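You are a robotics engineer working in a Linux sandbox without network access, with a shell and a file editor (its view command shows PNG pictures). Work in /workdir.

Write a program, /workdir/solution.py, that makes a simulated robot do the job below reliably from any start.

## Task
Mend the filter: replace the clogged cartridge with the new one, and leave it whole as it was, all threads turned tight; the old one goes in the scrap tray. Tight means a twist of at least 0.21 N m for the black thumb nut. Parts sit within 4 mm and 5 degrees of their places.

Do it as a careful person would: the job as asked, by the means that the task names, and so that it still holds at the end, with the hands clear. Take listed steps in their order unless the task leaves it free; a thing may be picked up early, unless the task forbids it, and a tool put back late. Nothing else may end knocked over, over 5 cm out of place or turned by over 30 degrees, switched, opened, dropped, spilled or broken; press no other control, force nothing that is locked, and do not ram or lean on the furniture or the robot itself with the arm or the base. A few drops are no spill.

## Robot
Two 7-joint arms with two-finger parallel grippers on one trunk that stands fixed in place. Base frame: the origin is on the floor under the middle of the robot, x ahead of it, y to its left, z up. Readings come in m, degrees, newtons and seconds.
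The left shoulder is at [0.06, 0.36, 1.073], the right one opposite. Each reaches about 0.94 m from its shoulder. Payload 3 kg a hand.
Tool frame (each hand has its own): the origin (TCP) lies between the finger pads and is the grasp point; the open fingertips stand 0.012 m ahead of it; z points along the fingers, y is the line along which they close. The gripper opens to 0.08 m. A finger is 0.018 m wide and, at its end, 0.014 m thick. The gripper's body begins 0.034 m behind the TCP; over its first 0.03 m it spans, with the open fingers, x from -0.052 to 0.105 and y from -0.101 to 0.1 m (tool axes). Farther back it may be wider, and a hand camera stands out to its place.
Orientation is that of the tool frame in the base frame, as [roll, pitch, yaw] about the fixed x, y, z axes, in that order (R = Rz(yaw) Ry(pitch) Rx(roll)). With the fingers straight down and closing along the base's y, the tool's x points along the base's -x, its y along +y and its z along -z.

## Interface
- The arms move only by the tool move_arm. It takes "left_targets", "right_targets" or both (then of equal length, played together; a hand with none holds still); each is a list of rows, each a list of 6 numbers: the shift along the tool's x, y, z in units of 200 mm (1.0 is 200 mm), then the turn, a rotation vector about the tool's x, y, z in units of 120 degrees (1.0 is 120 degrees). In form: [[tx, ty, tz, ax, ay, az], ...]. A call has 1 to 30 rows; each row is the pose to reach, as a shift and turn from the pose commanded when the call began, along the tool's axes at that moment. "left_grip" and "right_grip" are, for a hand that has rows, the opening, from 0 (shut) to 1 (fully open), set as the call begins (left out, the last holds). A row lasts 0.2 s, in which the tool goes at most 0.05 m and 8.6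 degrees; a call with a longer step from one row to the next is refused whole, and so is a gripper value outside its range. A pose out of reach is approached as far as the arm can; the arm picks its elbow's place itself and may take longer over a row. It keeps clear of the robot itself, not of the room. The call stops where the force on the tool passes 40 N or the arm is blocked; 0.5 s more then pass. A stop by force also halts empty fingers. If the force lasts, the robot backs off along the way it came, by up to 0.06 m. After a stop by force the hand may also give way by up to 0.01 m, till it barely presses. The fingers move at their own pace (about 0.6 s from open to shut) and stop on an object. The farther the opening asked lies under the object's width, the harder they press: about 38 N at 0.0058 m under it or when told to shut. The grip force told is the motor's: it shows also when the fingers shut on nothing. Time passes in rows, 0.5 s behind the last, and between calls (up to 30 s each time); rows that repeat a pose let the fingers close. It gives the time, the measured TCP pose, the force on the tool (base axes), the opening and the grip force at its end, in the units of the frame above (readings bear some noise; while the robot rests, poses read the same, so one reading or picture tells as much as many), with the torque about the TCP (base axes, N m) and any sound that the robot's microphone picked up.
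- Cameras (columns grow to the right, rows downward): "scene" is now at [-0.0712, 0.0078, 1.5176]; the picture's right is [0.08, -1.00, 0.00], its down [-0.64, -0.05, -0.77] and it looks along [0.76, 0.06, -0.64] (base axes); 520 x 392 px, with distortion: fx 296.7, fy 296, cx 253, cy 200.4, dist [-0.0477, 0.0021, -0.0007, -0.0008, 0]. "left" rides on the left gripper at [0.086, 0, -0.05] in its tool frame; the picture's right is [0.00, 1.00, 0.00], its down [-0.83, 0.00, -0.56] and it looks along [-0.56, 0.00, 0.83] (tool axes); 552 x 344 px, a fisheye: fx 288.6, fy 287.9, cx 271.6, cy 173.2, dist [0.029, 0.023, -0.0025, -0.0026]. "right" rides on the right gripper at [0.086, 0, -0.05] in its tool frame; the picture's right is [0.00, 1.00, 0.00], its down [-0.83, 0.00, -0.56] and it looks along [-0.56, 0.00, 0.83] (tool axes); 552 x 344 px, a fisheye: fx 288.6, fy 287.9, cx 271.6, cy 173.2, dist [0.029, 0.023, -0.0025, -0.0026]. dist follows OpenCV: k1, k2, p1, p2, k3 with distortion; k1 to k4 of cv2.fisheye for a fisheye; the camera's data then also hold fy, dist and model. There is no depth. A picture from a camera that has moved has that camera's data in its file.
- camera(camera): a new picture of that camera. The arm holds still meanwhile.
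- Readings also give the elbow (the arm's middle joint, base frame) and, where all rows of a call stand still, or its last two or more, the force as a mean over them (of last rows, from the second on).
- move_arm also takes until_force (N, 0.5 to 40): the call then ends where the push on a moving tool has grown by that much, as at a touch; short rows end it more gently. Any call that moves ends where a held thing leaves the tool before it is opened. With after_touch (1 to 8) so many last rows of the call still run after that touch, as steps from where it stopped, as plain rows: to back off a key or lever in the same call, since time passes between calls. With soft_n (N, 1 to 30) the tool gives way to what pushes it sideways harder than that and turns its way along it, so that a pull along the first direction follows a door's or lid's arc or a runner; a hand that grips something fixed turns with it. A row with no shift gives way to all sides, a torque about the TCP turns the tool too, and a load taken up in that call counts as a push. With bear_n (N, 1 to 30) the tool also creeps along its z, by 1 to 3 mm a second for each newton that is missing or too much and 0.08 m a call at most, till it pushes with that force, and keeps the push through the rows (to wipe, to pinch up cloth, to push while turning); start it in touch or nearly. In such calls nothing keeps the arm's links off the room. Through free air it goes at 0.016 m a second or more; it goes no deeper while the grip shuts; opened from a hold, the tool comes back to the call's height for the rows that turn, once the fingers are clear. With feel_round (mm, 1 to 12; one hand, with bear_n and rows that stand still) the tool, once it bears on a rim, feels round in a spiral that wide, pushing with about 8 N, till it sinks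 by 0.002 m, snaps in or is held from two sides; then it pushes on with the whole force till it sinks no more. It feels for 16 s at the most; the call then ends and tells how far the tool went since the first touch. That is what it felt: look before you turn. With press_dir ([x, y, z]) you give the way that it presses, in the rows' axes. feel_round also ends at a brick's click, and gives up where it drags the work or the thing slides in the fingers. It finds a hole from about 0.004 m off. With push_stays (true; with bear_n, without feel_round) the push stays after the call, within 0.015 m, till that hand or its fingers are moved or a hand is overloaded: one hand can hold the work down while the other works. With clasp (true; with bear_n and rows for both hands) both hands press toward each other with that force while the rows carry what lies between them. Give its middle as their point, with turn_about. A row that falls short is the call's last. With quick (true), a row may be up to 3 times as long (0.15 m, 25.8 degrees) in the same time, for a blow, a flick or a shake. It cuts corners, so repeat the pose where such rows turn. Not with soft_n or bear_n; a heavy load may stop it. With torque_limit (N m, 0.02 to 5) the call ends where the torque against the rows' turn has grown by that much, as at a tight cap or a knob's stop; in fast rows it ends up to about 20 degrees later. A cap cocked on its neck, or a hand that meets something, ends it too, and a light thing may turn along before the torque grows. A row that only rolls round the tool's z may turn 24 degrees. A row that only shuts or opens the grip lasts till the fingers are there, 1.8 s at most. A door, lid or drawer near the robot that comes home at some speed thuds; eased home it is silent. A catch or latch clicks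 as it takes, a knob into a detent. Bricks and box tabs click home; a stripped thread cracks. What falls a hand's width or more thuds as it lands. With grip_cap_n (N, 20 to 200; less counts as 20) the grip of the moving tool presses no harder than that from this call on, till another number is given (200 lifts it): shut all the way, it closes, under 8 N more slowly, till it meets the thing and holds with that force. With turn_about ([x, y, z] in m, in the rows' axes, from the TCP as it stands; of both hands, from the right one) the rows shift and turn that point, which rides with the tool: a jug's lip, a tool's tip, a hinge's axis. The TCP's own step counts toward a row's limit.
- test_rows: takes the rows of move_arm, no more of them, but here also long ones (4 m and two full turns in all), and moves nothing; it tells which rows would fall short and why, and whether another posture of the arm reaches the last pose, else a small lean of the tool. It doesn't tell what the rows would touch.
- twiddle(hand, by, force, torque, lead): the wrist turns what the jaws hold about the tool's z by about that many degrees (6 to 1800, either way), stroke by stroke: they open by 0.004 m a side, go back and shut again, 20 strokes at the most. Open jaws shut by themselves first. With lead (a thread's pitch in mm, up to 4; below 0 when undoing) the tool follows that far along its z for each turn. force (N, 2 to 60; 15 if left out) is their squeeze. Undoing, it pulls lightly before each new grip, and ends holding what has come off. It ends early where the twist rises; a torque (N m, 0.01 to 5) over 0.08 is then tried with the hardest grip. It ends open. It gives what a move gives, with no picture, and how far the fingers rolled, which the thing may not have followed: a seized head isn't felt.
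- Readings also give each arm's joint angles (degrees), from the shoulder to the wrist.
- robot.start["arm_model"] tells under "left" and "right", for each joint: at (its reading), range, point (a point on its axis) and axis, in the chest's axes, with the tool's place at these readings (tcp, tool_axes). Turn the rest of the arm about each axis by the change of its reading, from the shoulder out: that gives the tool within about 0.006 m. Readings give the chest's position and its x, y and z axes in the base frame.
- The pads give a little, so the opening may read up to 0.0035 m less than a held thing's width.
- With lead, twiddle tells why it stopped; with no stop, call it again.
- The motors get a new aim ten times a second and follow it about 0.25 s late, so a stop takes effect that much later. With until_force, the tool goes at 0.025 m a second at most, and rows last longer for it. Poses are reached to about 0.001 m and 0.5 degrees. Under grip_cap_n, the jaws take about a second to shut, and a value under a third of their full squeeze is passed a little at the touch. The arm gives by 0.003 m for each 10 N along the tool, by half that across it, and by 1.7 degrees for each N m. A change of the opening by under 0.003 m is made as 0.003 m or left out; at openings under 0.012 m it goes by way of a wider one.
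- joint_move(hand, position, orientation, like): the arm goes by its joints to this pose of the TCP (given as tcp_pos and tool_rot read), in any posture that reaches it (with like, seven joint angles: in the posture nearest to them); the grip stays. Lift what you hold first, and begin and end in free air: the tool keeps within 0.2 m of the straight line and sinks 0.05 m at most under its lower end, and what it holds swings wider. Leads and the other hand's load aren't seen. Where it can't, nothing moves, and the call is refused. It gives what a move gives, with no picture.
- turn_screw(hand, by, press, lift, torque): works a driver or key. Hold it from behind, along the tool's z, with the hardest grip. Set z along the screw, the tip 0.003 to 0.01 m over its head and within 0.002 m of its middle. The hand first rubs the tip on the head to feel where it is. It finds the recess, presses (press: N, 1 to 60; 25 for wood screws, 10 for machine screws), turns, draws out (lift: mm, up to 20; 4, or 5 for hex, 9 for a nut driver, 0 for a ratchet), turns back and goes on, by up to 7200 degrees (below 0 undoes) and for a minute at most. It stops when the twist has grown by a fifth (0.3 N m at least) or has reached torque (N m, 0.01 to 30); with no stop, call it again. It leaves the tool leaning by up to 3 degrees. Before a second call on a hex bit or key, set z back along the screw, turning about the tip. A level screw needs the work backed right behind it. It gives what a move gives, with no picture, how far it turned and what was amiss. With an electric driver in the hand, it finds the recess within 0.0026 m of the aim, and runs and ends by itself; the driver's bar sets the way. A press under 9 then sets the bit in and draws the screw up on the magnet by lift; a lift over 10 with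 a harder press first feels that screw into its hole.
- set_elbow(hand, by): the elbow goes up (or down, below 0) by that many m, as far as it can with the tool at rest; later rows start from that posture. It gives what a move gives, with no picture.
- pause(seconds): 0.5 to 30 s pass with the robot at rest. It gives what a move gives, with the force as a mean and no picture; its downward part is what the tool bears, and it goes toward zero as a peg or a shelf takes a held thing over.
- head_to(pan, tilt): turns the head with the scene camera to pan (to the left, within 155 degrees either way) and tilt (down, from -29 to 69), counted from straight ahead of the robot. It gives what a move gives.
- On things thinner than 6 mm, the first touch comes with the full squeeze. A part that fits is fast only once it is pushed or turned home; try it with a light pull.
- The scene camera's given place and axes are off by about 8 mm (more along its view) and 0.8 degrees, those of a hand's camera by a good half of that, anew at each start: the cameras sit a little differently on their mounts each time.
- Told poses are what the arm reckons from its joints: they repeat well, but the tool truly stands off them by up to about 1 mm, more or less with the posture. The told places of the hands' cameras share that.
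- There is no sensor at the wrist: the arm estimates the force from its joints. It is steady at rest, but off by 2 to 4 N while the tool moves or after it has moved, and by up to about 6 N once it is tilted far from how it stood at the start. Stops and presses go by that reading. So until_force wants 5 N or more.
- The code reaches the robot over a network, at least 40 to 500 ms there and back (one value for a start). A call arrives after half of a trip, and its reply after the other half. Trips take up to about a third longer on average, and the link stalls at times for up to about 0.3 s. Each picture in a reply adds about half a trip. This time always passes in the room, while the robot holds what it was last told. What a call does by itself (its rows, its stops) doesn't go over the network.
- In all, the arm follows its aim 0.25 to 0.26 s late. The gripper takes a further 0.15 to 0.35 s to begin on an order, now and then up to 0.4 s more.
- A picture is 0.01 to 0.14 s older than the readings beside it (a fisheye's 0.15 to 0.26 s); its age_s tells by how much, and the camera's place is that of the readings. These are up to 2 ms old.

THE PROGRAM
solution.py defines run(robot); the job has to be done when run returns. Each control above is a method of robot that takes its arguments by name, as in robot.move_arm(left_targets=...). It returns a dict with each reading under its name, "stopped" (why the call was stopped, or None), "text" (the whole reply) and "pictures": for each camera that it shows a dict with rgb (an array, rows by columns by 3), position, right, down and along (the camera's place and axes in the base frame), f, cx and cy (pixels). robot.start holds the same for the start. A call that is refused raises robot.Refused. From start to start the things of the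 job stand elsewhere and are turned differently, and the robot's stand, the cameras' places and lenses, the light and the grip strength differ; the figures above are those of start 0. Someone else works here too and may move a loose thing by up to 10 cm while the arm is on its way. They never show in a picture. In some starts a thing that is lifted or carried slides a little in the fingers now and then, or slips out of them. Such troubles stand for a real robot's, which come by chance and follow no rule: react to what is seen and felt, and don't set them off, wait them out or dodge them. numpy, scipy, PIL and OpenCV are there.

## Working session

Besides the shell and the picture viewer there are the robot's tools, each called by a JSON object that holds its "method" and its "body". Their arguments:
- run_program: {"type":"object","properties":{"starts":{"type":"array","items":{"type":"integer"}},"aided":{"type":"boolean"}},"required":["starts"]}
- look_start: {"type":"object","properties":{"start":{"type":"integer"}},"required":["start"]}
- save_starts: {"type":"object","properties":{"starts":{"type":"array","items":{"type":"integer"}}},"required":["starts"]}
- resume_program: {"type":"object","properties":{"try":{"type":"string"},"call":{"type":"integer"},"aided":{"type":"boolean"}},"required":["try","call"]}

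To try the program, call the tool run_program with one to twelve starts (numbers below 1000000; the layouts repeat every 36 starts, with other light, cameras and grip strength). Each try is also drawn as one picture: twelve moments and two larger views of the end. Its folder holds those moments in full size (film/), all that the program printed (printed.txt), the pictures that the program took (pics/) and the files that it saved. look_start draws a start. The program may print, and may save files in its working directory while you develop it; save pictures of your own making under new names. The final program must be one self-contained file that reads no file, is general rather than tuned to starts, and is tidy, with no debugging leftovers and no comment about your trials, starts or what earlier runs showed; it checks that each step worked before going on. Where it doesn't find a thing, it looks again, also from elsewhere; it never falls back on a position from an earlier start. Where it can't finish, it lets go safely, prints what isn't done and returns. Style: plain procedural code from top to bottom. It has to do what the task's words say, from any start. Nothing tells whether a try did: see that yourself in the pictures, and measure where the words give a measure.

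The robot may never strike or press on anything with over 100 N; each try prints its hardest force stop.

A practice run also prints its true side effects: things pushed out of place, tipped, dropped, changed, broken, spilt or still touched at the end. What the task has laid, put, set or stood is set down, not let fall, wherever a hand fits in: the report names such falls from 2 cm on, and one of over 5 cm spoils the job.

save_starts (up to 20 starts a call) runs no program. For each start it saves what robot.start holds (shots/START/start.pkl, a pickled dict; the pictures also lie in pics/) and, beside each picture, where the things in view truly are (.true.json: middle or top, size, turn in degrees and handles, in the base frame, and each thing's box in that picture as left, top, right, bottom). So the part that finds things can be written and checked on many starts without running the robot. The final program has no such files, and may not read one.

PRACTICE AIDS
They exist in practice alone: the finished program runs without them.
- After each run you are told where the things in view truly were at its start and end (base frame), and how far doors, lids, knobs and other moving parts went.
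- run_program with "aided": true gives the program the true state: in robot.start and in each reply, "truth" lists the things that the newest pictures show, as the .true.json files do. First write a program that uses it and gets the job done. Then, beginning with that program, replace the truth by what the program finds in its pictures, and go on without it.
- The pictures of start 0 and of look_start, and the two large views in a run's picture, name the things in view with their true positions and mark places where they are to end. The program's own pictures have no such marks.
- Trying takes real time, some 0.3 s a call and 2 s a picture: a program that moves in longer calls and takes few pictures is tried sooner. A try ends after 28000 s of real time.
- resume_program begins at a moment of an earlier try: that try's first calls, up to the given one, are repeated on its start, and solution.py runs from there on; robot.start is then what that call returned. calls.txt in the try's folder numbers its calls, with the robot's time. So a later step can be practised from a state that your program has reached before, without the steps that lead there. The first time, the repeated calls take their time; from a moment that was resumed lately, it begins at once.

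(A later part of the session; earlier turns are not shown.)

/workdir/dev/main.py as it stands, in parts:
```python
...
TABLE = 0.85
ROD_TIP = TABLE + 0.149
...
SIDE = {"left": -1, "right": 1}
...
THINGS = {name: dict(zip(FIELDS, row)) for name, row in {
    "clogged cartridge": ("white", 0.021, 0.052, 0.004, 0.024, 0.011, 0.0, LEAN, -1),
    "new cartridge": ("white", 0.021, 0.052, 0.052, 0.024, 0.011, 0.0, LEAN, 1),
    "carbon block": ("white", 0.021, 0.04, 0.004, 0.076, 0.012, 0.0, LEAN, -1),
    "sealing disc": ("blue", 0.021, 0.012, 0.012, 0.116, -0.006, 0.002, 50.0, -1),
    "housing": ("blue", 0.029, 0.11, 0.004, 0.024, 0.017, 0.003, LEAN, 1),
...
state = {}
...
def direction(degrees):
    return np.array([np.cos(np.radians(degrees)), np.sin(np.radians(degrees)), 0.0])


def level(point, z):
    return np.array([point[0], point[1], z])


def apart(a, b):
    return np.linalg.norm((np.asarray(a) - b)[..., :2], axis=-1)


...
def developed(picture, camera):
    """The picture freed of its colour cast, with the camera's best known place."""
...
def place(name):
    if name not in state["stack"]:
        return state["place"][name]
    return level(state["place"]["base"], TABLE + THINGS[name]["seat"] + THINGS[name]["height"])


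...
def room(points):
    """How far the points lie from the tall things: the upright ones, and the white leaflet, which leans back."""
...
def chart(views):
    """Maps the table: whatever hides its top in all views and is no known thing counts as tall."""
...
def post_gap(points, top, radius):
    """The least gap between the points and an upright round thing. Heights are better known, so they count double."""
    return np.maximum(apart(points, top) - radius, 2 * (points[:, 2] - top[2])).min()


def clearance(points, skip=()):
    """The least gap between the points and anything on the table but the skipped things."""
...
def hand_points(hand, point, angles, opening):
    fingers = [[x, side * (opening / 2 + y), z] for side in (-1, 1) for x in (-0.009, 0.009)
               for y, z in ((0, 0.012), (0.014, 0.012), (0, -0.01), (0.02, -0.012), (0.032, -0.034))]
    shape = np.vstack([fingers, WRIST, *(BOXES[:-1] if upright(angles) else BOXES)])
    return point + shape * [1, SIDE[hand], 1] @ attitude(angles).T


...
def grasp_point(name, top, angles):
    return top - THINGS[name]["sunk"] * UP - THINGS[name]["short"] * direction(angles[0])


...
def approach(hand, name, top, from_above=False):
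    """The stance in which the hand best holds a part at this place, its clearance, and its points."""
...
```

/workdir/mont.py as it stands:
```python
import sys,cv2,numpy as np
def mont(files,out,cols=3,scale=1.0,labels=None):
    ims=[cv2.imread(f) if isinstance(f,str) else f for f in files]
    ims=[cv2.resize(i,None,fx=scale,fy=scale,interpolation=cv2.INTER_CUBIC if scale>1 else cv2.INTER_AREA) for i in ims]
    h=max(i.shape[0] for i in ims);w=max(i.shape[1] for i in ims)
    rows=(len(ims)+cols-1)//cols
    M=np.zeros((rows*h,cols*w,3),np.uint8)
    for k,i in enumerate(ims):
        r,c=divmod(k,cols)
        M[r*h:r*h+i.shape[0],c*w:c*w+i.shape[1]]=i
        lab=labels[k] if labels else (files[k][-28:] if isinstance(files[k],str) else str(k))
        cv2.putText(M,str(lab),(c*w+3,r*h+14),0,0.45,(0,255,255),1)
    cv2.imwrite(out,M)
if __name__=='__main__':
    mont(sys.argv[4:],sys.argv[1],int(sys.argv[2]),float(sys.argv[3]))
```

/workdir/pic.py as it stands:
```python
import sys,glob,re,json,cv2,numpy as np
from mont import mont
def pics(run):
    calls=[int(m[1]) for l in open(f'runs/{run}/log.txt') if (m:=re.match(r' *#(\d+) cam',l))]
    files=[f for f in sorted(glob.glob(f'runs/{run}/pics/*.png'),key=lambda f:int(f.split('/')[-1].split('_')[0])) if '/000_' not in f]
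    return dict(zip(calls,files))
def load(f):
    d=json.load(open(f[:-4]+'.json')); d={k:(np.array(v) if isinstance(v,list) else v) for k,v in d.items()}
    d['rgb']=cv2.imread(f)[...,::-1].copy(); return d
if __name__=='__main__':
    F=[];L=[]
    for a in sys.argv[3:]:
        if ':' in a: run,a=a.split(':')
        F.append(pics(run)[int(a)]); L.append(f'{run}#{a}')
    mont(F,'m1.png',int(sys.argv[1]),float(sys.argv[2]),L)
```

{"method": "run_program", "body": {"starts": [240,241,242,243,244,245,246,247,248,249,250,251]}}

```text
start 240: the program ran to its end; ended at 779 s after 331 calls; force stops 0; side effects: none; picture: runs/028_start240/film.png
truly, at the start (base frame, m): new cartridge middle [0.804, -0.06, 0.876], turned -54.0 degrees; black carbon block middle [0.766, 0.1, 0.946], turned -90.0 degrees; blue sealing disc middle [0.766, 0.1, 0.972], turned -90.0 degrees; clear filter housing middle [0.766, 0.1, 0.929], turned -90.0 degrees; black thumb nut middle [0.766, 0.1, 0.993], turned -90.0 degrees; clogged cartridge middle [0.766, 0.1, 0.9], turned -90.0 degrees; filter scrap top [0.801, 0.315, 0.854], turned -90.0 degrees; scrap tray middle [0.801, 0.315, 0.863], turned -90.0 degrees; water filter base middle [0.766, 0.1, 0.925], turned -90.0 degrees
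truly, at the end (base frame, m): new cartridge middle [0.766, 0.1, 0.9], turned -43.0 degrees; black carbon block middle [0.767, 0.1, 0.946], turned -91.0 degrees; blue sealing disc middle [0.802, 0.214, 0.856], turned -93.0 degrees; clear filter housing middle [0.826, -0.184, 0.905], turned -140.0 degrees; black thumb nut middle [0.69, -0.005, 0.859], turned 11.0 degrees; clogged cartridge middle [0.799, 0.316, 0.88], turned -79.0 degrees; filter scrap top [0.801, 0.315, 0.854], turned -90.0 degrees; water bottle with pump middle [0.848, -0.37, 1.09], turned -90.0 degrees; scrap tray middle [0.801, 0.315, 0.863], turned -90.0 degrees
truly, parts that move: top beach drawer slides from 0 (shut) to 290 (open) mm: 0 at the start, 0 to 0 on the way, 0 at the end; top table linen drawer slides from 0 (shut) to 290 (open) mm: 0 at the start, 0 to 0 on the way, 0 at the end; second beach drawer slides from 0 (shut) to 290 (open) mm: 0 at the start, 0 to 0 on the way, 0 at the end
The filter is not mended: the sealing disc could not be brought to its place.
On the rod: new cartridge, carbon block
Still to be put on: sealing disc, housing, thumb nut

start 241: the program ran to its end; ended at 864 s after 281 calls; force stops 0; side effects: none; picture: runs/028_start241/film.png
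truly, at the start (base frame, m): new cartridge middle [0.767, -0.049, 0.876], turned 160.0 degrees; black carbon block middle [0.716, 0.1, 0.946], turned -90.0 degrees; blue sealing disc middle [0.716, 0.1, 0.972], turned -90.0 degrees; clear filter housing middle [0.716, 0.1, 0.929], turned -90.0 degrees; black thumb nut middle [0.716, 0.1, 0.993], turned -90.0 degrees; clogged cartridge middle [0.716, 0.1, 0.9], turned -90.0 degrees; filter scrap top [0.751, 0.315, 0.854], turned -90.0 degrees; water bottle with pump middle [0.798, -0.37, 1.09], turned -90.0 degrees; scrap tray middle [0.751, 0.315, 0.863], turned -90.0 degrees; water filter base middle [0.716, 0.1, 0.925], turned -90.0 degrees
truly, at the end (base frame, m): new cartridge middle [0.717, 0.1, 0.9], turned 171.0 degrees; black carbon block middle [0.717, 0.1, 0.946], turned -91.0 degrees; blue sealing disc middle [0.716, 0.1, 0.972], turned -94.0 degrees; clear filter housing middle [0.717, 0.1, 0.929], turned -90.0 degrees; black thumb nut middle [0.716, 0.1, 0.993], turned -25.0 degrees; clogged cartridge middle [0.75, 0.314, 0.88], turned -78.0 degrees; filter scrap top [0.751, 0.315, 0.854], turned -90.0 degrees; water bottle with pump middle [0.798, -0.37, 1.09], turned -90.0 degrees; scrap tray middle [0.751, 0.315, 0.863], turned -90.0 degrees; water bottle pump middle [0.836, -0.37, 1.365], slid to -0.0 (shut 0.0, open 0.022)
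truly, parts that move: top beach drawer slides from 0 (shut) to 290 (open) mm: 0 at the start, 0 to 0 on the way, 0 at the end; top table linen drawer slides from 0 (shut) to 290 (open) mm: 0 at the start, 0 to 0 on the way, 0 at the end; second beach drawer slides from 0 (shut) to 290 (open) mm: 0 at the start, 0 to 0 on the way, 0 at the end; water bottle pump slides from 0 (shut) to 22 (open) mm: -0 at the start, -0 to -0 on the way, -0 at the end
The filter is mended.

start 242: the program ran to its end; ended at 973 s after 290 calls; force stops 0; side effects: none; picture: runs/028_start242/film.png
truly, at the start (base frame, m): new cartridge middle [0.753, -0.19, 0.876], turned 119.0 degrees; black carbon block middle [0.716, -0.05, 0.946], turned -90.0 degrees; blue sealing disc middle [0.716, -0.05, 0.972], turned -90.0 degrees; clear filter housing middle [0.716, -0.05, 0.929], turned -90.0 degrees; black thumb nut middle [0.716, -0.05, 0.993], turned -90.0 degrees; clogged cartridge middle [0.716, -0.05, 0.9], turned -90.0 degrees; filter scrap top [0.751, 0.165, 0.854], turned -90.0 degrees; water filter base middle [0.716, -0.05, 0.925], turned -90.0 degrees; scrap tray middle [0.751, 0.165, 0.863], turned -90.0 degrees
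truly, at the end (base frame, m): new cartridge middle [0.716, -0.05, 0.9], turned 125.0 degrees; black carbon block middle [0.717, -0.05, 0.946], turned -90.0 degrees; blue sealing disc middle [0.715, -0.05, 0.972], turned -88.0 degrees; clear filter housing middle [0.716, -0.05, 0.929], turned -90.0 degrees; black thumb nut middle [0.716, -0.05, 0.993], turned 165.0 degrees; clogged cartridge middle [0.749, 0.164, 0.88], turned -68.0 degrees; filter scrap top [0.751, 0.165, 0.854], turned -90.0 degrees; water bottle with pump middle [0.798, -0.52, 1.09], turned -90.0 degrees; scrap tray middle [0.751, 0.165, 0.863], turned -90.0 degrees; water bottle pump middle [0.836, -0.52, 1.365], slid to -0.0 (shut 0.0, open 0.022)
truly, parts that move: water bottle pump slides from 0 (shut) to 22 (open) mm: -0 at the start, -0 to -0 on the way, -0 at the end; top beach drawer slides from 0 (shut) to 290 (open) mm: 0 at the start, 0 to 0 on the way, 0 at the end; top table linen drawer slides from 0 (shut) to 290 (open) mm: 0 at the start, 0 to 0 on the way, 0 at the end; second beach drawer slides from 0 (shut) to 290 (open) mm: 0 at the start, 0 to 0 on the way, 0 at the end
The filter is mended.

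start 243: the program ran to its end; ended at 1109 s after 407 calls; force stops 0; side effects: none; picture: runs/028_start243/film.png
truly, at the start (base frame, m): new cartridge middle [0.645, -0.073, 0.876], turned -163.0 degrees; black carbon block middle [0.716, 0.05, 0.946], turned -90.0 degrees; clear filter housing middle [0.716, 0.05, 0.929], turned -90.0 degrees; black thumb nut middle [0.716, 0.05, 0.993], turned -90.0 degrees; clogged cartridge middle [0.716, 0.05, 0.9], turned -90.0 degrees; filter scrap top [0.751, 0.265, 0.854], turned -90.0 degrees; scrap tray middle [0.751, 0.265, 0.863], turned -90.0 degrees; water bottle with pump middle [0.798, -0.42, 1.09], turned -90.0 degrees; water filter base middle [0.716, 0.05, 0.925], turned -90.0 degrees
truly, at the end (base frame, m): new cartridge middle [0.716, 0.049, 0.9], turned -163.0 degrees; black carbon block middle [0.717, 0.05, 0.946], turned -91.0 degrees; blue sealing disc middle [0.717, 0.05, 0.972], turned -91.0 degrees; clear filter housing middle [0.716, 0.049, 0.929], turned -138.0 degrees; black thumb nut middle [0.716, 0.05, 0.993], turned -41.0 degrees; clogged cartridge middle [0.75, 0.266, 0.88], turned -79.0 degrees; filter scrap top [0.751, 0.265, 0.854], turned -90.0 degrees; water bottle with pump middle [0.798, -0.42, 1.09], turned -90.0 degrees; scrap tray middle [0.751, 0.265, 0.863], turned -90.0 degrees; water bottle pump middle [0.836, -0.42, 1.365], slid to -0.0 (shut 0.0, open 0.022)
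truly, parts that move: top beach drawer slides from 0 (shut) to 290 (open) mm: 0 at the start, 0 to 0 on the way, 0 at the end; second beach drawer slides from 0 (shut) to 290 (open) mm: 0 at the start, 0 to 0 on the way, 0 at the end; top table linen drawer slides from 0 (shut) to 290 (open) mm: 0 at the start, 0 to 0 on the way, 0 at the end; second table linen drawer slides from 0 (shut) to 290 (open) mm: 0 at the start, 0 to 0 on the way, 0 at the end; water bottle pump slides from 0 (shut) to 22 (open) mm: -0 at the start, -0 to -0 on the way, -0 at the end
The filter is mended.

start 244: the program ran to its end; ended at 974 s after 306 calls; force stops 0; side effects: none; picture: runs/028_start244/film.png
truly, at the start (base frame, m): new cartridge middle [0.782, -0.143, 0.876], turned -158.0 degrees; black carbon block middle [0.716, 0.05, 0.946], turned -90.0 degrees; blue sealing disc middle [0.716, 0.05, 0.972], turned -90.0 degrees; clear filter housing middle [0.716, 0.05, 0.929], turned -90.0 degrees; black thumb nut middle [0.716, 0.05, 0.993], turned -90.0 degrees; clogged cartridge middle [0.716, 0.05, 0.9], turned -90.0 degrees; filter scrap top [0.751, 0.265, 0.854], turned -90.0 degrees; water bottle with pump middle [0.798, -0.42, 1.09], turned -90.0 degrees; scrap tray middle [0.751, 0.265, 0.863], turned -90.0 degrees; water filter base middle [0.716, 0.05, 0.925], turned -90.0 degrees
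truly, at the end (base frame, m): new cartridge middle [0.716, 0.05, 0.9], turned -131.0 degrees; black carbon block middle [0.717, 0.05, 0.946], turned 177.0 degrees; blue sealing disc middle [0.717, 0.05, 0.972], turned -91.0 degrees; clear filter housing middle [0.717, 0.05, 0.929], turned -90.0 degrees; black thumb nut middle [0.716, 0.05, 0.993], turned -8.0 degrees; clogged cartridge middle [0.749, 0.264, 0.88], turned -86.0 degrees; filter scrap top [0.751, 0.265, 0.854], turned -90.0 degrees; water bottle with pump middle [0.798, -0.42, 1.09], turned -90.0 degrees; scrap tray middle [0.751, 0.265, 0.863], turned -90.0 degrees; water bottle pump middle [0.836, -0.42, 1.365], slid to -0.0 (shut 0.0, open 0.022)
truly, parts that move: top beach drawer slides from 0 (shut) to 290 (open) mm: 0 at the start, 0 to 0 on the way, 0 at the end; second beach drawer slides from 0 (shut) to 290 (open) mm: 0 at the start, 0 to 0 on the way, 0 at the end; top table linen drawer slides from 0 (shut) to 290 (open) mm: 0 at the start, 0 to 0 on the way, 0 at the end; second table linen drawer slides from 0 (shut) to 290 (open) mm: 0 at the start, 0 to 0 on the way, 0 at the end; water bottle pump slides from 0 (shut) to 22 (open) mm: -0 at the start, -0 to -0 on the way, -0 at the end
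The filter is mended.

start 245: the program ran to its end; ended at 888 s after 286 calls; force stops 0; side effects: none; picture: runs/028_start245/film.png
truly, at the start (base frame, m): new cartridge middle [0.743, -0.077, 0.876], turned 25.0 degrees; black carbon block middle [0.766, 0.05, 0.946], turned -90.0 degrees; blue sealing disc middle [0.766, 0.05, 0.972], turned -90.0 degrees; clear filter housing middle [0.766, 0.05, 0.929], turned -90.0 degrees; black thumb nut middle [0.766, 0.05, 0.993], turned -90.0 degrees; clogged cartridge middle [0.766, 0.05, 0.9], turned -90.0 degrees; filter scrap top [0.801, 0.265, 0.854], turned -90.0 degrees
truly, at the end (base frame, m): new cartridge middle [0.767, 0.05, 0.9], turned 32.0 degrees; black carbon block middle [0.766, 0.051, 0.946], turned -90.0 degrees; blue sealing disc middle [0.766, 0.05, 0.972], turned -90.0 degrees; clear filter housing middle [0.766, 0.05, 0.929], turned -107.0 degrees; black thumb nut middle [0.766, 0.05, 0.993], turned -32.0 degrees; clogged cartridge middle [0.798, 0.265, 0.88], turned -61.0 degrees; filter scrap top [0.801, 0.265, 0.854], turned -90.0 degrees; water bottle with pump middle [0.848, -0.42, 1.09], turned -90.0 degrees; scrap tray middle [0.801, 0.265, 0.863], turned -90.0 degrees; water bottle pump middle [0.886, -0.42, 1.365], slid to -0.0 (shut 0.0, open 0.022)
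truly, parts that move: top beach drawer slides from 0 (shut) to 290 (open) mm: 0 at the start, 0 to 0 on the way, 0 at the end; second beach drawer slides from 0 (shut) to 290 (open) mm: 0 at the start, 0 to 0 on the way, 0 at the end; top table linen drawer slides from 0 (shut) to 290 (open) mm: 0 at the start, 0 to 0 on the way, 0 at the end; water bottle pump slides from 0 (shut) to 22 (open) mm: -0 at the start, -0 to -0 on the way, -0 at the end
The filter is mended.

start 246: the program ran to its end; ended at 939 s after 315 calls; force stops 0; side effects: none; picture: runs/028_start246/film.png
truly, at the start (base frame, m): new cartridge middle [0.754, -0.178, 0.876], turned -159.0 degrees; black carbon block middle [0.716, -0.05, 0.946], turned -90.0 degrees; blue sealing disc middle [0.716, -0.05, 0.972], turned -90.0 degrees; clear filter housing middle [0.716, -0.05, 0.929], turned -90.0 degrees; black thumb nut middle [0.716, -0.05, 0.993], turned -90.0 degrees; clogged cartridge middle [0.716, -0.05, 0.9], turned -90.0 degrees; filter scrap top [0.751, 0.165, 0.854], turned -90.0 degrees; scrap tray middle [0.751, 0.165, 0.863], turned -90.0 degrees; water filter base middle [0.716, -0.05, 0.925], turned -90.0 degrees; water bottle with pump middle [0.798, -0.52, 1.09], turned -90.0 degrees
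truly, at the end (base frame, m): new cartridge middle [0.717, -0.05, 0.9], turned -148.0 degrees; black carbon block middle [0.717, -0.05, 0.946], turned 171.0 degrees; blue sealing disc middle [0.717, -0.05, 0.972], turned -80.0 degrees; clear filter housing middle [0.717, -0.05, 0.929], turned -85.0 degrees; black thumb nut middle [0.716, -0.05, 0.993], turned 178.0 degrees; clogged cartridge middle [0.75, 0.164, 0.88], turned -93.0 degrees; filter scrap top [0.751, 0.165, 0.854], turned -90.0 degrees; water bottle with pump middle [0.798, -0.52, 1.09], turned -90.0 degrees; scrap tray middle [0.751, 0.165, 0.863], turned -90.0 degrees; water bottle pump middle [0.836, -0.52, 1.365], slid to -0.0 (shut 0.0, open 0.022)
truly, parts that move: top beach drawer slides from 0 (shut) to 290 (open) mm: 0 at the start, 0 to 0 on the way, 0 at the end; top table linen drawer slides from 0 (shut) to 290 (open) mm: 0 at the start, 0 to 0 on the way, 0 at the end; second beach drawer slides from 0 (shut) to 290 (open) mm: 0 at the start, 0 to 0 on the way, 0 at the end; water bottle pump slides from 0 (shut) to 22 (open) mm: -0 at the start, -0 to -0 on the way, -0 at the end
The filter is mended.

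start 247: the program ran to its end; ended at 889 s after 301 calls; force stops 0; side effects: none; picture: runs/028_start247/film.png
truly, at the start (base frame, m): new cartridge middle [0.821, -0.136, 0.876], turned -23.0 degrees; black carbon block middle [0.766, 0.05, 0.946], turned -90.0 degrees; blue sealing disc middle [0.766, 0.05, 0.972], turned -90.0 degrees; clear filter housing middle [0.766, 0.05, 0.929], turned -90.0 degrees; black thumb nut middle [0.766, 0.05, 0.993], turned -90.0 degrees; clogged cartridge middle [0.766, 0.05, 0.9], turned -90.0 degrees; filter scrap top [0.801, 0.265, 0.854], turned -90.0 degrees; water bottle with pump middle [0.848, -0.42, 1.09], turned -90.0 degrees; scrap tray middle [0.801, 0.265, 0.863], turned -90.0 degrees
truly, at the end (base frame, m): new cartridge middle [0.766, 0.051, 0.9], turned 14.0 degrees; black carbon block middle [0.766, 0.05, 0.946], turned -90.0 degrees; clear filter housing middle [0.767, 0.05, 0.929], turned -90.0 degrees; black thumb nut middle [0.766, 0.05, 0.993], turned -10.0 degrees; clogged cartridge middle [0.798, 0.265, 0.88], turned -73.0 degrees; filter scrap top [0.801, 0.265, 0.854], turned -90.0 degrees; water bottle with pump middle [0.848, -0.42, 1.09], turned -90.0 degrees; scrap tray middle [0.801, 0.265, 0.863], turned -90.0 degrees; water bottle pump middle [0.886, -0.42, 1.365], slid to -0.0 (shut 0.0, open 0.022)
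truly, parts that move: top beach drawer slides from 0 (shut) to 290 (open) mm: 0 at the start, 0 to 0 on the way, 0 at the end; second beach drawer slides from 0 (shut) to 290 (open) mm: 0 at the start, 0 to 0 on the way, 0 at the end; top table linen drawer slides from 0 (shut) to 290 (open) mm: 0 at the start, 0 to 0 on the way, 0 at the end; water bottle pump slides from 0 (shut) to 22 (open) mm: -0 at the start, -0 to -0 on the way, -0 at the end
The filter is mended.

start 248: the program ran to its end; ended at 865 s after 289 calls; force stops 0; side effects: none; picture: runs/028_start248/film.png
truly, at the start (base frame, m): new cartridge middle [0.715, -0.147, 0.876], turned -2.0 degrees; black carbon block middle [0.716, 0.05, 0.946], turned -90.0 degrees; blue sealing disc middle [0.716, 0.05, 0.972], turned -90.0 degrees; clear filter housing middle [0.716, 0.05, 0.929], turned -90.0 degrees; black thumb nut middle [0.716, 0.05, 0.993], turned -90.0 degrees; clogged cartridge middle [0.716, 0.05, 0.9], turned -90.0 degrees; filter scrap top [0.751, 0.265, 0.854], turned -90.0 degrees; water filter base middle [0.716, 0.05, 0.925], turned -90.0 degrees; scrap tray middle [0.751, 0.265, 0.863], turned -90.0 degrees; water bottle with pump middle [0.798, -0.42, 1.09], turned -90.0 degrees; water bottle pump middle [0.836, -0.42, 1.365], slid to -0.0 (shut 0.0, open 0.022)
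truly, at the end (base frame, m): new cartridge middle [0.716, 0.051, 0.9], turned 11.0 degrees; black carbon block middle [0.717, 0.05, 0.946], turned -90.0 degrees; blue sealing disc middle [0.716, 0.049, 0.972], turned -90.0 degrees; clear filter housing middle [0.716, 0.051, 0.929], turned -91.0 degrees; black thumb nut middle [0.716, 0.05, 0.993], turned 13.0 degrees; clogged cartridge middle [0.75, 0.265, 0.88], turned -72.0 degrees; filter scrap top [0.751, 0.265, 0.854], turned -90.0 degrees; water bottle with pump middle [0.798, -0.42, 1.09], turned -90.0 degrees; scrap tray middle [0.751, 0.265, 0.863], turned -90.0 degrees; water bottle pump middle [0.836, -0.42, 1.365], slid to -0.0 (shut 0.0, open 0.022)
truly, parts that move: water bottle pump slides from 0 (shut) to 22 (open) mm: -0 at the start, -0 to -0 on the way, -0 at the end; top beach drawer slides from 0 (shut) to 290 (open) mm: 0 at the start, 0 to 0 on the way, 0 at the end; second beach drawer slides from 0 (shut) to 290 (open) mm: 0 at the start, 0 to 0 on the way, 0 at the end; top table linen drawer slides from 0 (shut) to 290 (open) mm: 0 at the start, 0 to 0 on the way, 0 at the end; second table linen drawer slides from 0 (shut) to 290 (open) mm: 0 at the start, 0 to 0 on the way, 0 at the end
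The filter is mended.

start 249: the program ran to its end; ended at 988 s after 304 calls; force stops 0; side effects: none; picture: runs/028_start249/film.png
truly, at the start (base frame, m): new cartridge middle [0.66, -0.13, 0.876], turned -123.0 degrees; black carbon block middle [0.716, 0.05, 0.946], turned -90.0 degrees; blue sealing disc middle [0.716, 0.05, 0.972], turned -90.0 degrees; clear filter housing middle [0.716, 0.05, 0.929], turned -90.0 degrees; black thumb nut middle [0.716, 0.05, 0.993], turned -90.0 degrees; clogged cartridge middle [0.716, 0.05, 0.9], turned -90.0 degrees; filter scrap top [0.751, 0.265, 0.854], turned -90.0 degrees
truly, at the end (base frame, m): new cartridge middle [0.717, 0.05, 0.9], turned -130.0 degrees; black carbon block middle [0.717, 0.05, 0.946], turned -89.0 degrees; blue sealing disc middle [0.717, 0.05, 0.972], turned -91.0 degrees; clear filter housing middle [0.717, 0.05, 0.929], turned -91.0 degrees; black thumb nut middle [0.716, 0.05, 0.993], turned 21.0 degrees; clogged cartridge middle [0.748, 0.266, 0.88], turned -41.0 degrees; filter scrap top [0.751, 0.265, 0.854], turned -90.0 degrees; water bottle with pump middle [0.798, -0.42, 1.09], turned -90.0 degrees; scrap tray middle [0.751, 0.265, 0.863], turned -90.0 degrees; water bottle pump middle [0.836, -0.42, 1.365], slid to -0.0 (shut 0.0, open 0.022)
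truly, parts that move: top beach drawer slides from 0 (shut) to 290 (open) mm: 0 at the start, 0 to 0 on the way, 0 at the end; second beach drawer slides from 0 (shut) to 290 (open) mm: 0 at the start, 0 to 0 on the way, 0 at the end; top table linen drawer slides from 0 (shut) to 290 (open) mm: 0 at the start, 0 to 0 on the way, 0 at the end; water bottle pump slides from 0 (shut) to 22 (open) mm: -0 at the start, -0 to -0 on the way, -0 at the end
The clogged cartridge slipped out of the fingers.
The filter is mended.

start 250: the program ran to its end; ended at 988 s after 300 calls; force stops 0; side effects: none; picture: runs/028_start250/film.png
truly, at the start (base frame, m): new cartridge middle [0.638, -0.241, 0.876], turned -146.0 degrees; black carbon block middle [0.716, -0.05, 0.946], turned -90.0 degrees; blue sealing disc middle [0.716, -0.05, 0.972], turned -90.0 degrees; clear filter housing middle [0.716, -0.05, 0.929], turned -90.0 degrees; black thumb nut middle [0.716, -0.05, 0.993], turned -90.0 degrees; clogged cartridge middle [0.716, -0.05, 0.9], turned -90.0 degrees; filter scrap top [0.751, 0.165, 0.854], turned -90.0 degrees; scrap tray middle [0.751, 0.165, 0.863], turned -90.0 degrees
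truly, at the end (base frame, m): new cartridge middle [0.717, -0.049, 0.9], turned -132.0 degrees; black carbon block middle [0.716, -0.05, 0.946], turned -80.0 degrees; blue sealing disc middle [0.716, -0.051, 0.972], turned -89.0 degrees; clear filter housing middle [0.717, -0.05, 0.929], turned -90.0 degrees; black thumb nut middle [0.716, -0.05, 0.993], turned -146.0 degrees; clogged cartridge middle [0.75, 0.165, 0.88], turned -86.0 degrees; filter scrap top [0.751, 0.165, 0.854], turned -90.0 degrees; water bottle with pump middle [0.798, -0.52, 1.09], turned -90.0 degrees; scrap tray middle [0.751, 0.165, 0.863], turned -90.0 degrees; water bottle pump middle [0.836, -0.52, 1.365], slid to -0.0 (shut 0.0, open 0.022)
truly, parts that move: top beach drawer slides from 0 (shut) to 290 (open) mm: 0 at the start, 0 to 0 on the way, 0 at the end; top table linen drawer slides from 0 (shut) to 290 (open) mm: 0 at the start, 0 to 0 on the way, 0 at the end; second beach drawer slides from 0 (shut) to 290 (open) mm: 0 at the start, 0 to 0 on the way, 0 at the end; water bottle pump slides from 0 (shut) to 22 (open) mm: -0 at the start, -0 to -0 on the way, -0 at the end
The filter is mended.

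start 251: the program ran to its end; ended at 992 s after 292 calls; force stops 0; side effects: none; picture: runs/028_start251/film.png
truly, at the start (base frame, m): new cartridge middle [0.728, -0.078, 0.876], turned -145.0 degrees; black carbon block middle [0.716, 0.1, 0.946], turned -90.0 degrees; blue sealing disc middle [0.716, 0.1, 0.972], turned -90.0 degrees; clear filter housing middle [0.716, 0.1, 0.929], turned -90.0 degrees; black thumb nut middle [0.716, 0.1, 0.993], turned -90.0 degrees; clogged cartridge middle [0.716, 0.1, 0.9], turned -90.0 degrees; filter scrap top [0.751, 0.315, 0.854], turned -90.0 degrees; water bottle with pump middle [0.798, -0.37, 1.09], turned -90.0 degrees; water filter base middle [0.716, 0.1, 0.925], turned -90.0 degrees; scrap tray middle [0.751, 0.315, 0.863], turned -90.0 degrees
truly, at the end (base frame, m): new cartridge middle [0.716, 0.1, 0.9], turned -145.0 degrees; black carbon block middle [0.716, 0.099, 0.946], turned -90.0 degrees; blue sealing disc middle [0.715, 0.1, 0.972], turned -90.0 degrees; clear filter housing middle [0.716, 0.101, 0.929], turned -91.0 degrees; black thumb nut middle [0.716, 0.1, 0.993], turned -92.0 degrees; clogged cartridge middle [0.748, 0.316, 0.88], turned -78.0 degrees; filter scrap top [0.751, 0.315, 0.854], turned -90.0 degrees; water bottle with pump middle [0.798, -0.37, 1.09], turned -90.0 degrees; scrap tray middle [0.751, 0.315, 0.863], turned -90.0 degrees; water bottle pump middle [0.836, -0.37, 1.365], slid to -0.0 (shut 0.0, open 0.022)
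truly, parts that move: top beach drawer slides from 0 (shut) to 290 (open) mm: 0 at the start, 0 to 0 on the way, 0 at the end; top table linen drawer slides from 0 (shut) to 290 (open) mm: 0 at the start, 0 to 0 on the way, 0 at the end; second beach drawer slides from 0 (shut) to 290 (open) mm: 0 at the start, 0 to 0 on the way, 0 at the end; water bottle pump slides from 0 (shut) to 22 (open) mm: -0 at the start, -0 to -0 on the way, -0 at the end
The filter is mended.
```

```bash
cd /workdir; cat > pv.py <<'E'
import sys,glob,json,numpy as np
from mont import mont
run=sys.argv[1]
F=[f for f in sorted(glob.glob(f'runs/{run}/pics/*.png'),key=lambda f:int(f.split('/')[-1].split('_')[0])) if '/000_' not in f]
if len(sys.argv)==2:
    print(' '.join('%d%s(%.2f,%.2f,%.2f)'%(i,f[-5:-4].replace('t',f.split('_')[-1][0]),*json.load(open(f[:-4]+'.json'))['position']) for i,f in enumerate(F) if i>12))
else:
    idx=[int(a) for a in sys.argv[5:]]
    mont([F[i] for i in idx],sys.argv[2],int(sys.argv[3]),float(sys.argv[4]),[f'{run[-3:]} p{i}' for i in idx])
E
for s in 240 243 247; do echo $s; python3 pv.py 028_start$s; done
```

```text
240
13r(0.77,0.10,1.13) 14l(0.78,0.10,1.13) 15l(0.77,0.10,1.13) 16l(0.77,0.10,1.13) 17l(0.72,0.30,1.09) 18l(0.75,0.30,1.13) 19l(0.75,0.30,1.13) 20r(0.81,-0.06,1.13) 21r(0.81,-0.06,1.04) 22r(0.73,0.10,1.15) 23r(0.77,0.10,1.13) 24l(0.67,0.16,1.13) 25l(0.67,0.16,1.02) 26l(0.73,0.10,1.14) 27l(0.77,0.10,1.13) 28l(0.72,0.22,1.13) 29l(0.60,0.22,1.17) 30l(0.60,0.34,1.21) 31l(0.39,0.44,1.16) 32l(0.60,0.22,1.17) 33l(0.60,0.34,1.21) 34l(0.39,0.44,1.16) 35l(0.61,0.22,1.17) 36l(0.60,0.34,1.21) 37l(0.39,0.44,1.16) 38l(0.60,0.22,1.17) 39l(0.60,0.34,1.21) 40l(0.39,0.44,1.16) 41l(0.61,0.22,1.17) 42l(0.60,0.34,1.21) 43l(0.39,0.44,1.16) 44l(0.60,0.22,1.17) 45l(0.60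,0.34,1.21) 46l(0.39,0.44,1.16) 47l(0.60,0.22,1.17) 48l(0.60,0.34,1.21) 49l(0.39,0.44,1.16) 50l(0.60,0.22,1.17) 51l(0.60,0.34,1.21) 52l(0.39,0.44,1.16) 53l(0.61,0.22,1.17) 54l(0.60,0.34,1.21) 55l(0.39,0.44,1.16) 56l(0.60,0.22,1.17) 57l(0.60,0.34,1.21) 58l(0.39,0.44,1.16) 59l(0.60,0.22,1.17) 60l(0.60,0.34,1.21) 61l(0.39,0.44,1.16) 62l(0.60,0.22,1.17) 63l(0.60,0.34,1.21)
243
13r(0.72,0.05,1.13) 14l(0.73,0.05,1.13) 15l(0.72,0.05,1.13) 16l(0.72,0.05,1.13) 17l(0.67,0.25,1.09) 18l(0.70,0.25,1.13) 19l(0.70,0.25,1.13) 20r(0.65,-0.07,1.13) 21r(0.65,-0.07,1.04) 22r(0.67,0.05,1.15) 23r(0.72,0.05,1.13) 24l(0.61,0.21,1.08) 25l(0.61,0.21,0.98) 26l(0.64,0.13,1.13) 27r(0.56,-0.10,1.17) 28l(0.56,0.02,1.21) 29r(0.56,-0.22,1.21) 30l(0.56,0.20,1.21) 31r(0.56,-0.31,1.21) 32r(0.56,-0.10,1.17) 33l(0.56,0.02,1.21) 34r(0.56,-0.22,1.21) 35l(0.56,0.20,1.21) 36r(0.56,-0.31,1.21) 37r(0.56,-0.17,1.17) 38r(0.56,-0.05,1.21) 39r(0.56,-0.29,1.21) 40l(0.56,0.13,1.21) 41r(0.56,-0.31,1.21) 42l(0.64,0.12,1.13) 43l(0.65,0.13,1.02) 44l(0.67,0.05,1.14) 45l(0.72,0.05,1.13) 46l(0.66,0.20,1.13) 47l(0.65,0.20,1.00) 48l(0.68,0.05,1.13) 49l(0.73,0.05,1.13) 50r(0.76,-0.08,1.13) 51r(0.75,-0.09,1.09) 52r(0.62,0.04,1.20) 53r(0.72,0.05,1.13) 54l(0.63,0.07,1.13) 55l(0.63,0.07,1.00) 56l(0.68,0.05,1.13) 57l(0.73,0.05,1.15) 58l(0.64,0.02,1.09) 59l(0.80,0.08,1.09) 60l(0.72,0.14,1.06) 61l(0.70,0.25,1.13) 62l(0.70,0.25,1.13)
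247
13r(0.77,0.05,1.13) 14l(0.78,0.05,1.13) 15l(0.77,0.05,1.14) 16l(0.77,0.05,1.14) 17l(0.72,0.25,1.09) 18l(0.75,0.25,1.13) 19l(0.75,0.25,1.13) 20r(0.82,-0.14,1.14) 21r(0.83,-0.14,1.04) 22r(0.73,0.05,1.15) 23r(0.77,0.05,1.13) 24l(0.67,0.11,1.13) 25l(0.66,0.11,1.02) 26l(0.72,0.05,1.14) 27l(0.77,0.05,1.13) 28l(0.72,0.17,1.13) 29l(0.72,0.17,1.00) 30l(0.73,0.05,1.13) 31l(0.78,0.05,1.13) 32r(0.81,-0.24,1.13) 33r(0.81,-0.24,1.09) 34r(0.67,0.05,1.20) 35r(0.77,0.05,1.13) 36l(0.69,-0.00,1.13) 37l(0.69,-0.00,1.00) 38l(0.73,0.05,1.13) 39l(0.78,0.05,1.15) 40l(0.69,0.02,1.10) 41l(0.85,0.08,1.09) 42l(0.76,0.14,1.06) 43l(0.75,0.25,1.13) 44l(0.60,0.27,1.17) 45l(0.60,0.36,1.21) 46l(0.60,0.15,1.21) 47l(0.60,0.15,1.21)
```

```bash
cd /workdir; python3 pv.py 028_start240 m1.png 3 0.8 17 24 25 27 28 29; python3 pv.py 028_start243 m2.png 3 0.8 23 25 26 27 32 37 42 50 53; python3 pv.py 028_start247 m3.png 3 0.8 30 31 34 35 43 44
```

```text
(no output)
```

View /workdir/m1.png

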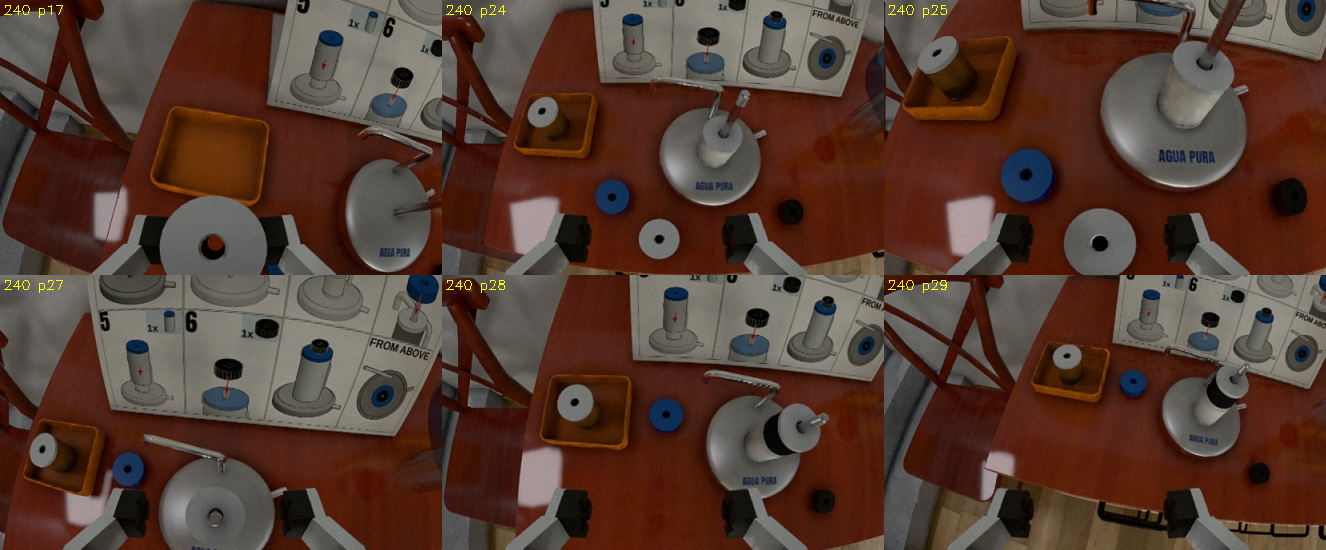

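View /workdir/m2.png

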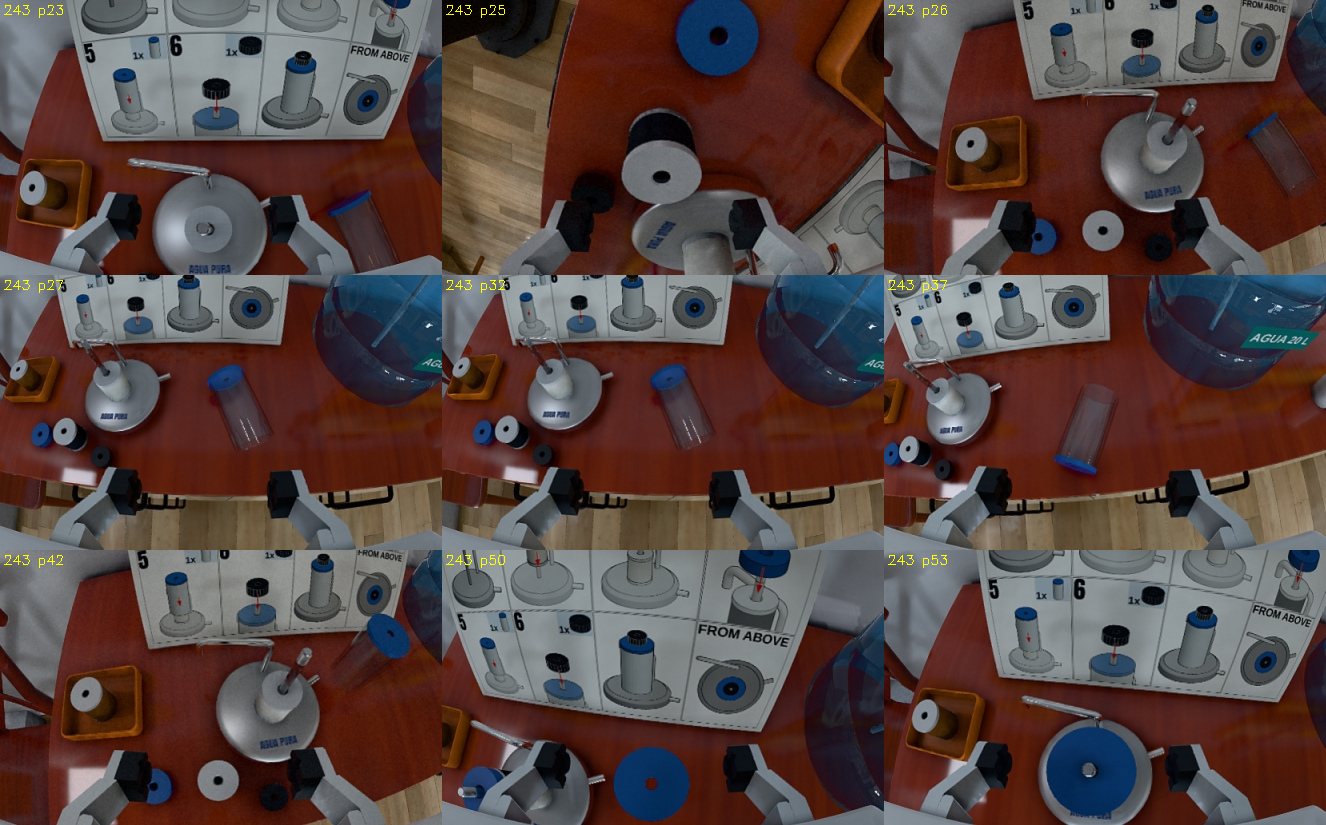

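View /workdir/m3.png

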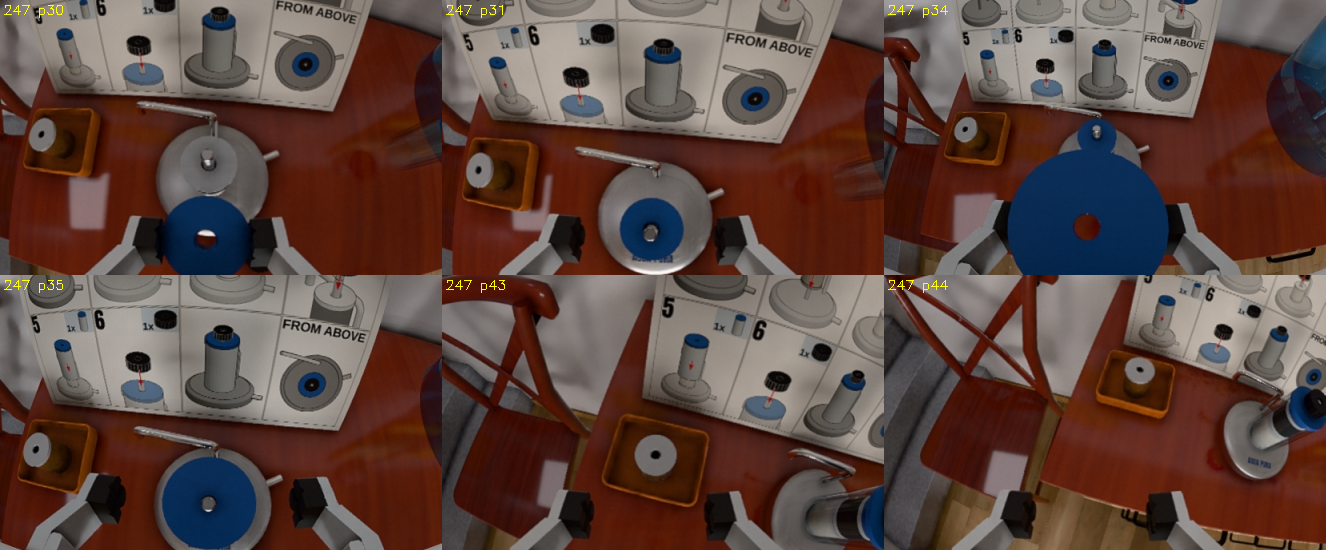

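```bash
cd /workdir; python3 pv.py 028_start243 m1.png 3 0.8 14 16 20 21 22 23; cat > t.py <<'E'
import sys; sys.path.insert(0,'dev')
import main as M, numpy as np, cv2, glob, pickle
from main import *
from pic import load
run='028_start240'
F=[f for f in sorted(glob.glob(f'runs/{run}/pics/*.png'),key=lambda f:int(f.split('/')[-1].split('_')[0])) if '/000_' not in f]
st=pickle.load(open('shots/24/start.pkl','rb'))
state.update(reading=st,held=None,mount={c:np.zeros(6) for c in ('scene','left','right')},stack=['new cartridge','carbon block'],
  shoulder={h:np.array(st['arm_model'][h]['point'][0])+st['chest position'] for h in SIDE},hand={'sealing disc':'left'})
b=np.array([.766,.1,.8675])
state['place']={'base':b,'tray':np.array([.801,.315,.876]),'new cartridge':np.array([.804,-.06,.902]),'carbon block':b}
state['stack']=['carbon block']
chart([developed(load(f),f.split('_')[-1][:-4]) for f in F[:10]])
state['stack']=['new cartridge','carbon block']
state['place'].update({'sealing disc':np.array([.802,.214,.862]),'clogged cartridge':np.array([.799,.316,.902]),'housing':np.array([.826,-.184,.96]),'thumb nut':np.array([.69,-.005,.868])})
top=place('sealing disc')
def why(points):
    base,facing=place('base'),state['facing']
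    g={n:post_gap(points,place(n),THINGS[n]['radius']) for n in state['place'] if n not in('base','sealing disc')}
    g['base']=post_gap(points,level(base,TABLE+.024),.0654)
    g['spout']=min(post_gap(points,level(base+.056*direction(facing)+s*direction(facing+90),TABLE+.082),.012) for s in (0,.025,.05,.075))
    g['rod']=post_gap(points,level(base,ROD_TIP),.005); g['room']=room(points).min()
    return ' '.join('%s %.0f'%(k[:7],1000*v) for k,v in sorted(g.items(),key=lambda kv:kv[1])[:3])
for h in SIDE:
    for fa in (False,True):
        a,g,p=approach(h,'sealing disc',top,fa); print(h,fa,'reach %.2f'%apart(top,state['shoulder'][h]),a.round(0),round(1000*g),why(p))
for lean in (0,12,24,35,50):
    best=max(((clearance(hand_points('left',grasp_point('sealing disc',top,a),a,op),{'sealing disc'}),a,op) for hd in range(-90,270,6) for op in (0.064,0.052) for a in [np.array([hd,lean,0.])]),key=lambda x:x[0])
    print(lean,round(1000*best[0]),best[1],best[2],why(hand_points('left',grasp_point('sealing disc',top,best[1]),best[1],best[2])))
E
python3 t.py
```

```text
left False reach 0.76 [22. 50.  0.] -15 base -15 tray -14 carbon  -11
left True reach 0.76 [59.  0.  0.] -4 room -4 spout -0 tray 11
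right False reach 0.94 [ 5. 50.  0.] -15 base -15 tray -14 carbon  -12
right True reach 0.94 [-50.   0. -12.] -5 spout -5 tray 1 rod 8
0 -1 [-42.   0.   0.] 0.052 tray -1 new car -0 carbon  -0
12 4 [-84.  12.   0.] 0.064 spout 4 room 4 carbon  10
24 4 [-78.  24.   0.] 0.064 room 4 clogged 5 tray 18
35 -1 [-54.  35.   0.] 0.052 tray -1 clogged 1 base 16
50 -15 [ 6. 50.  0.] 0.064 base -15 tray -13 new car -13
```

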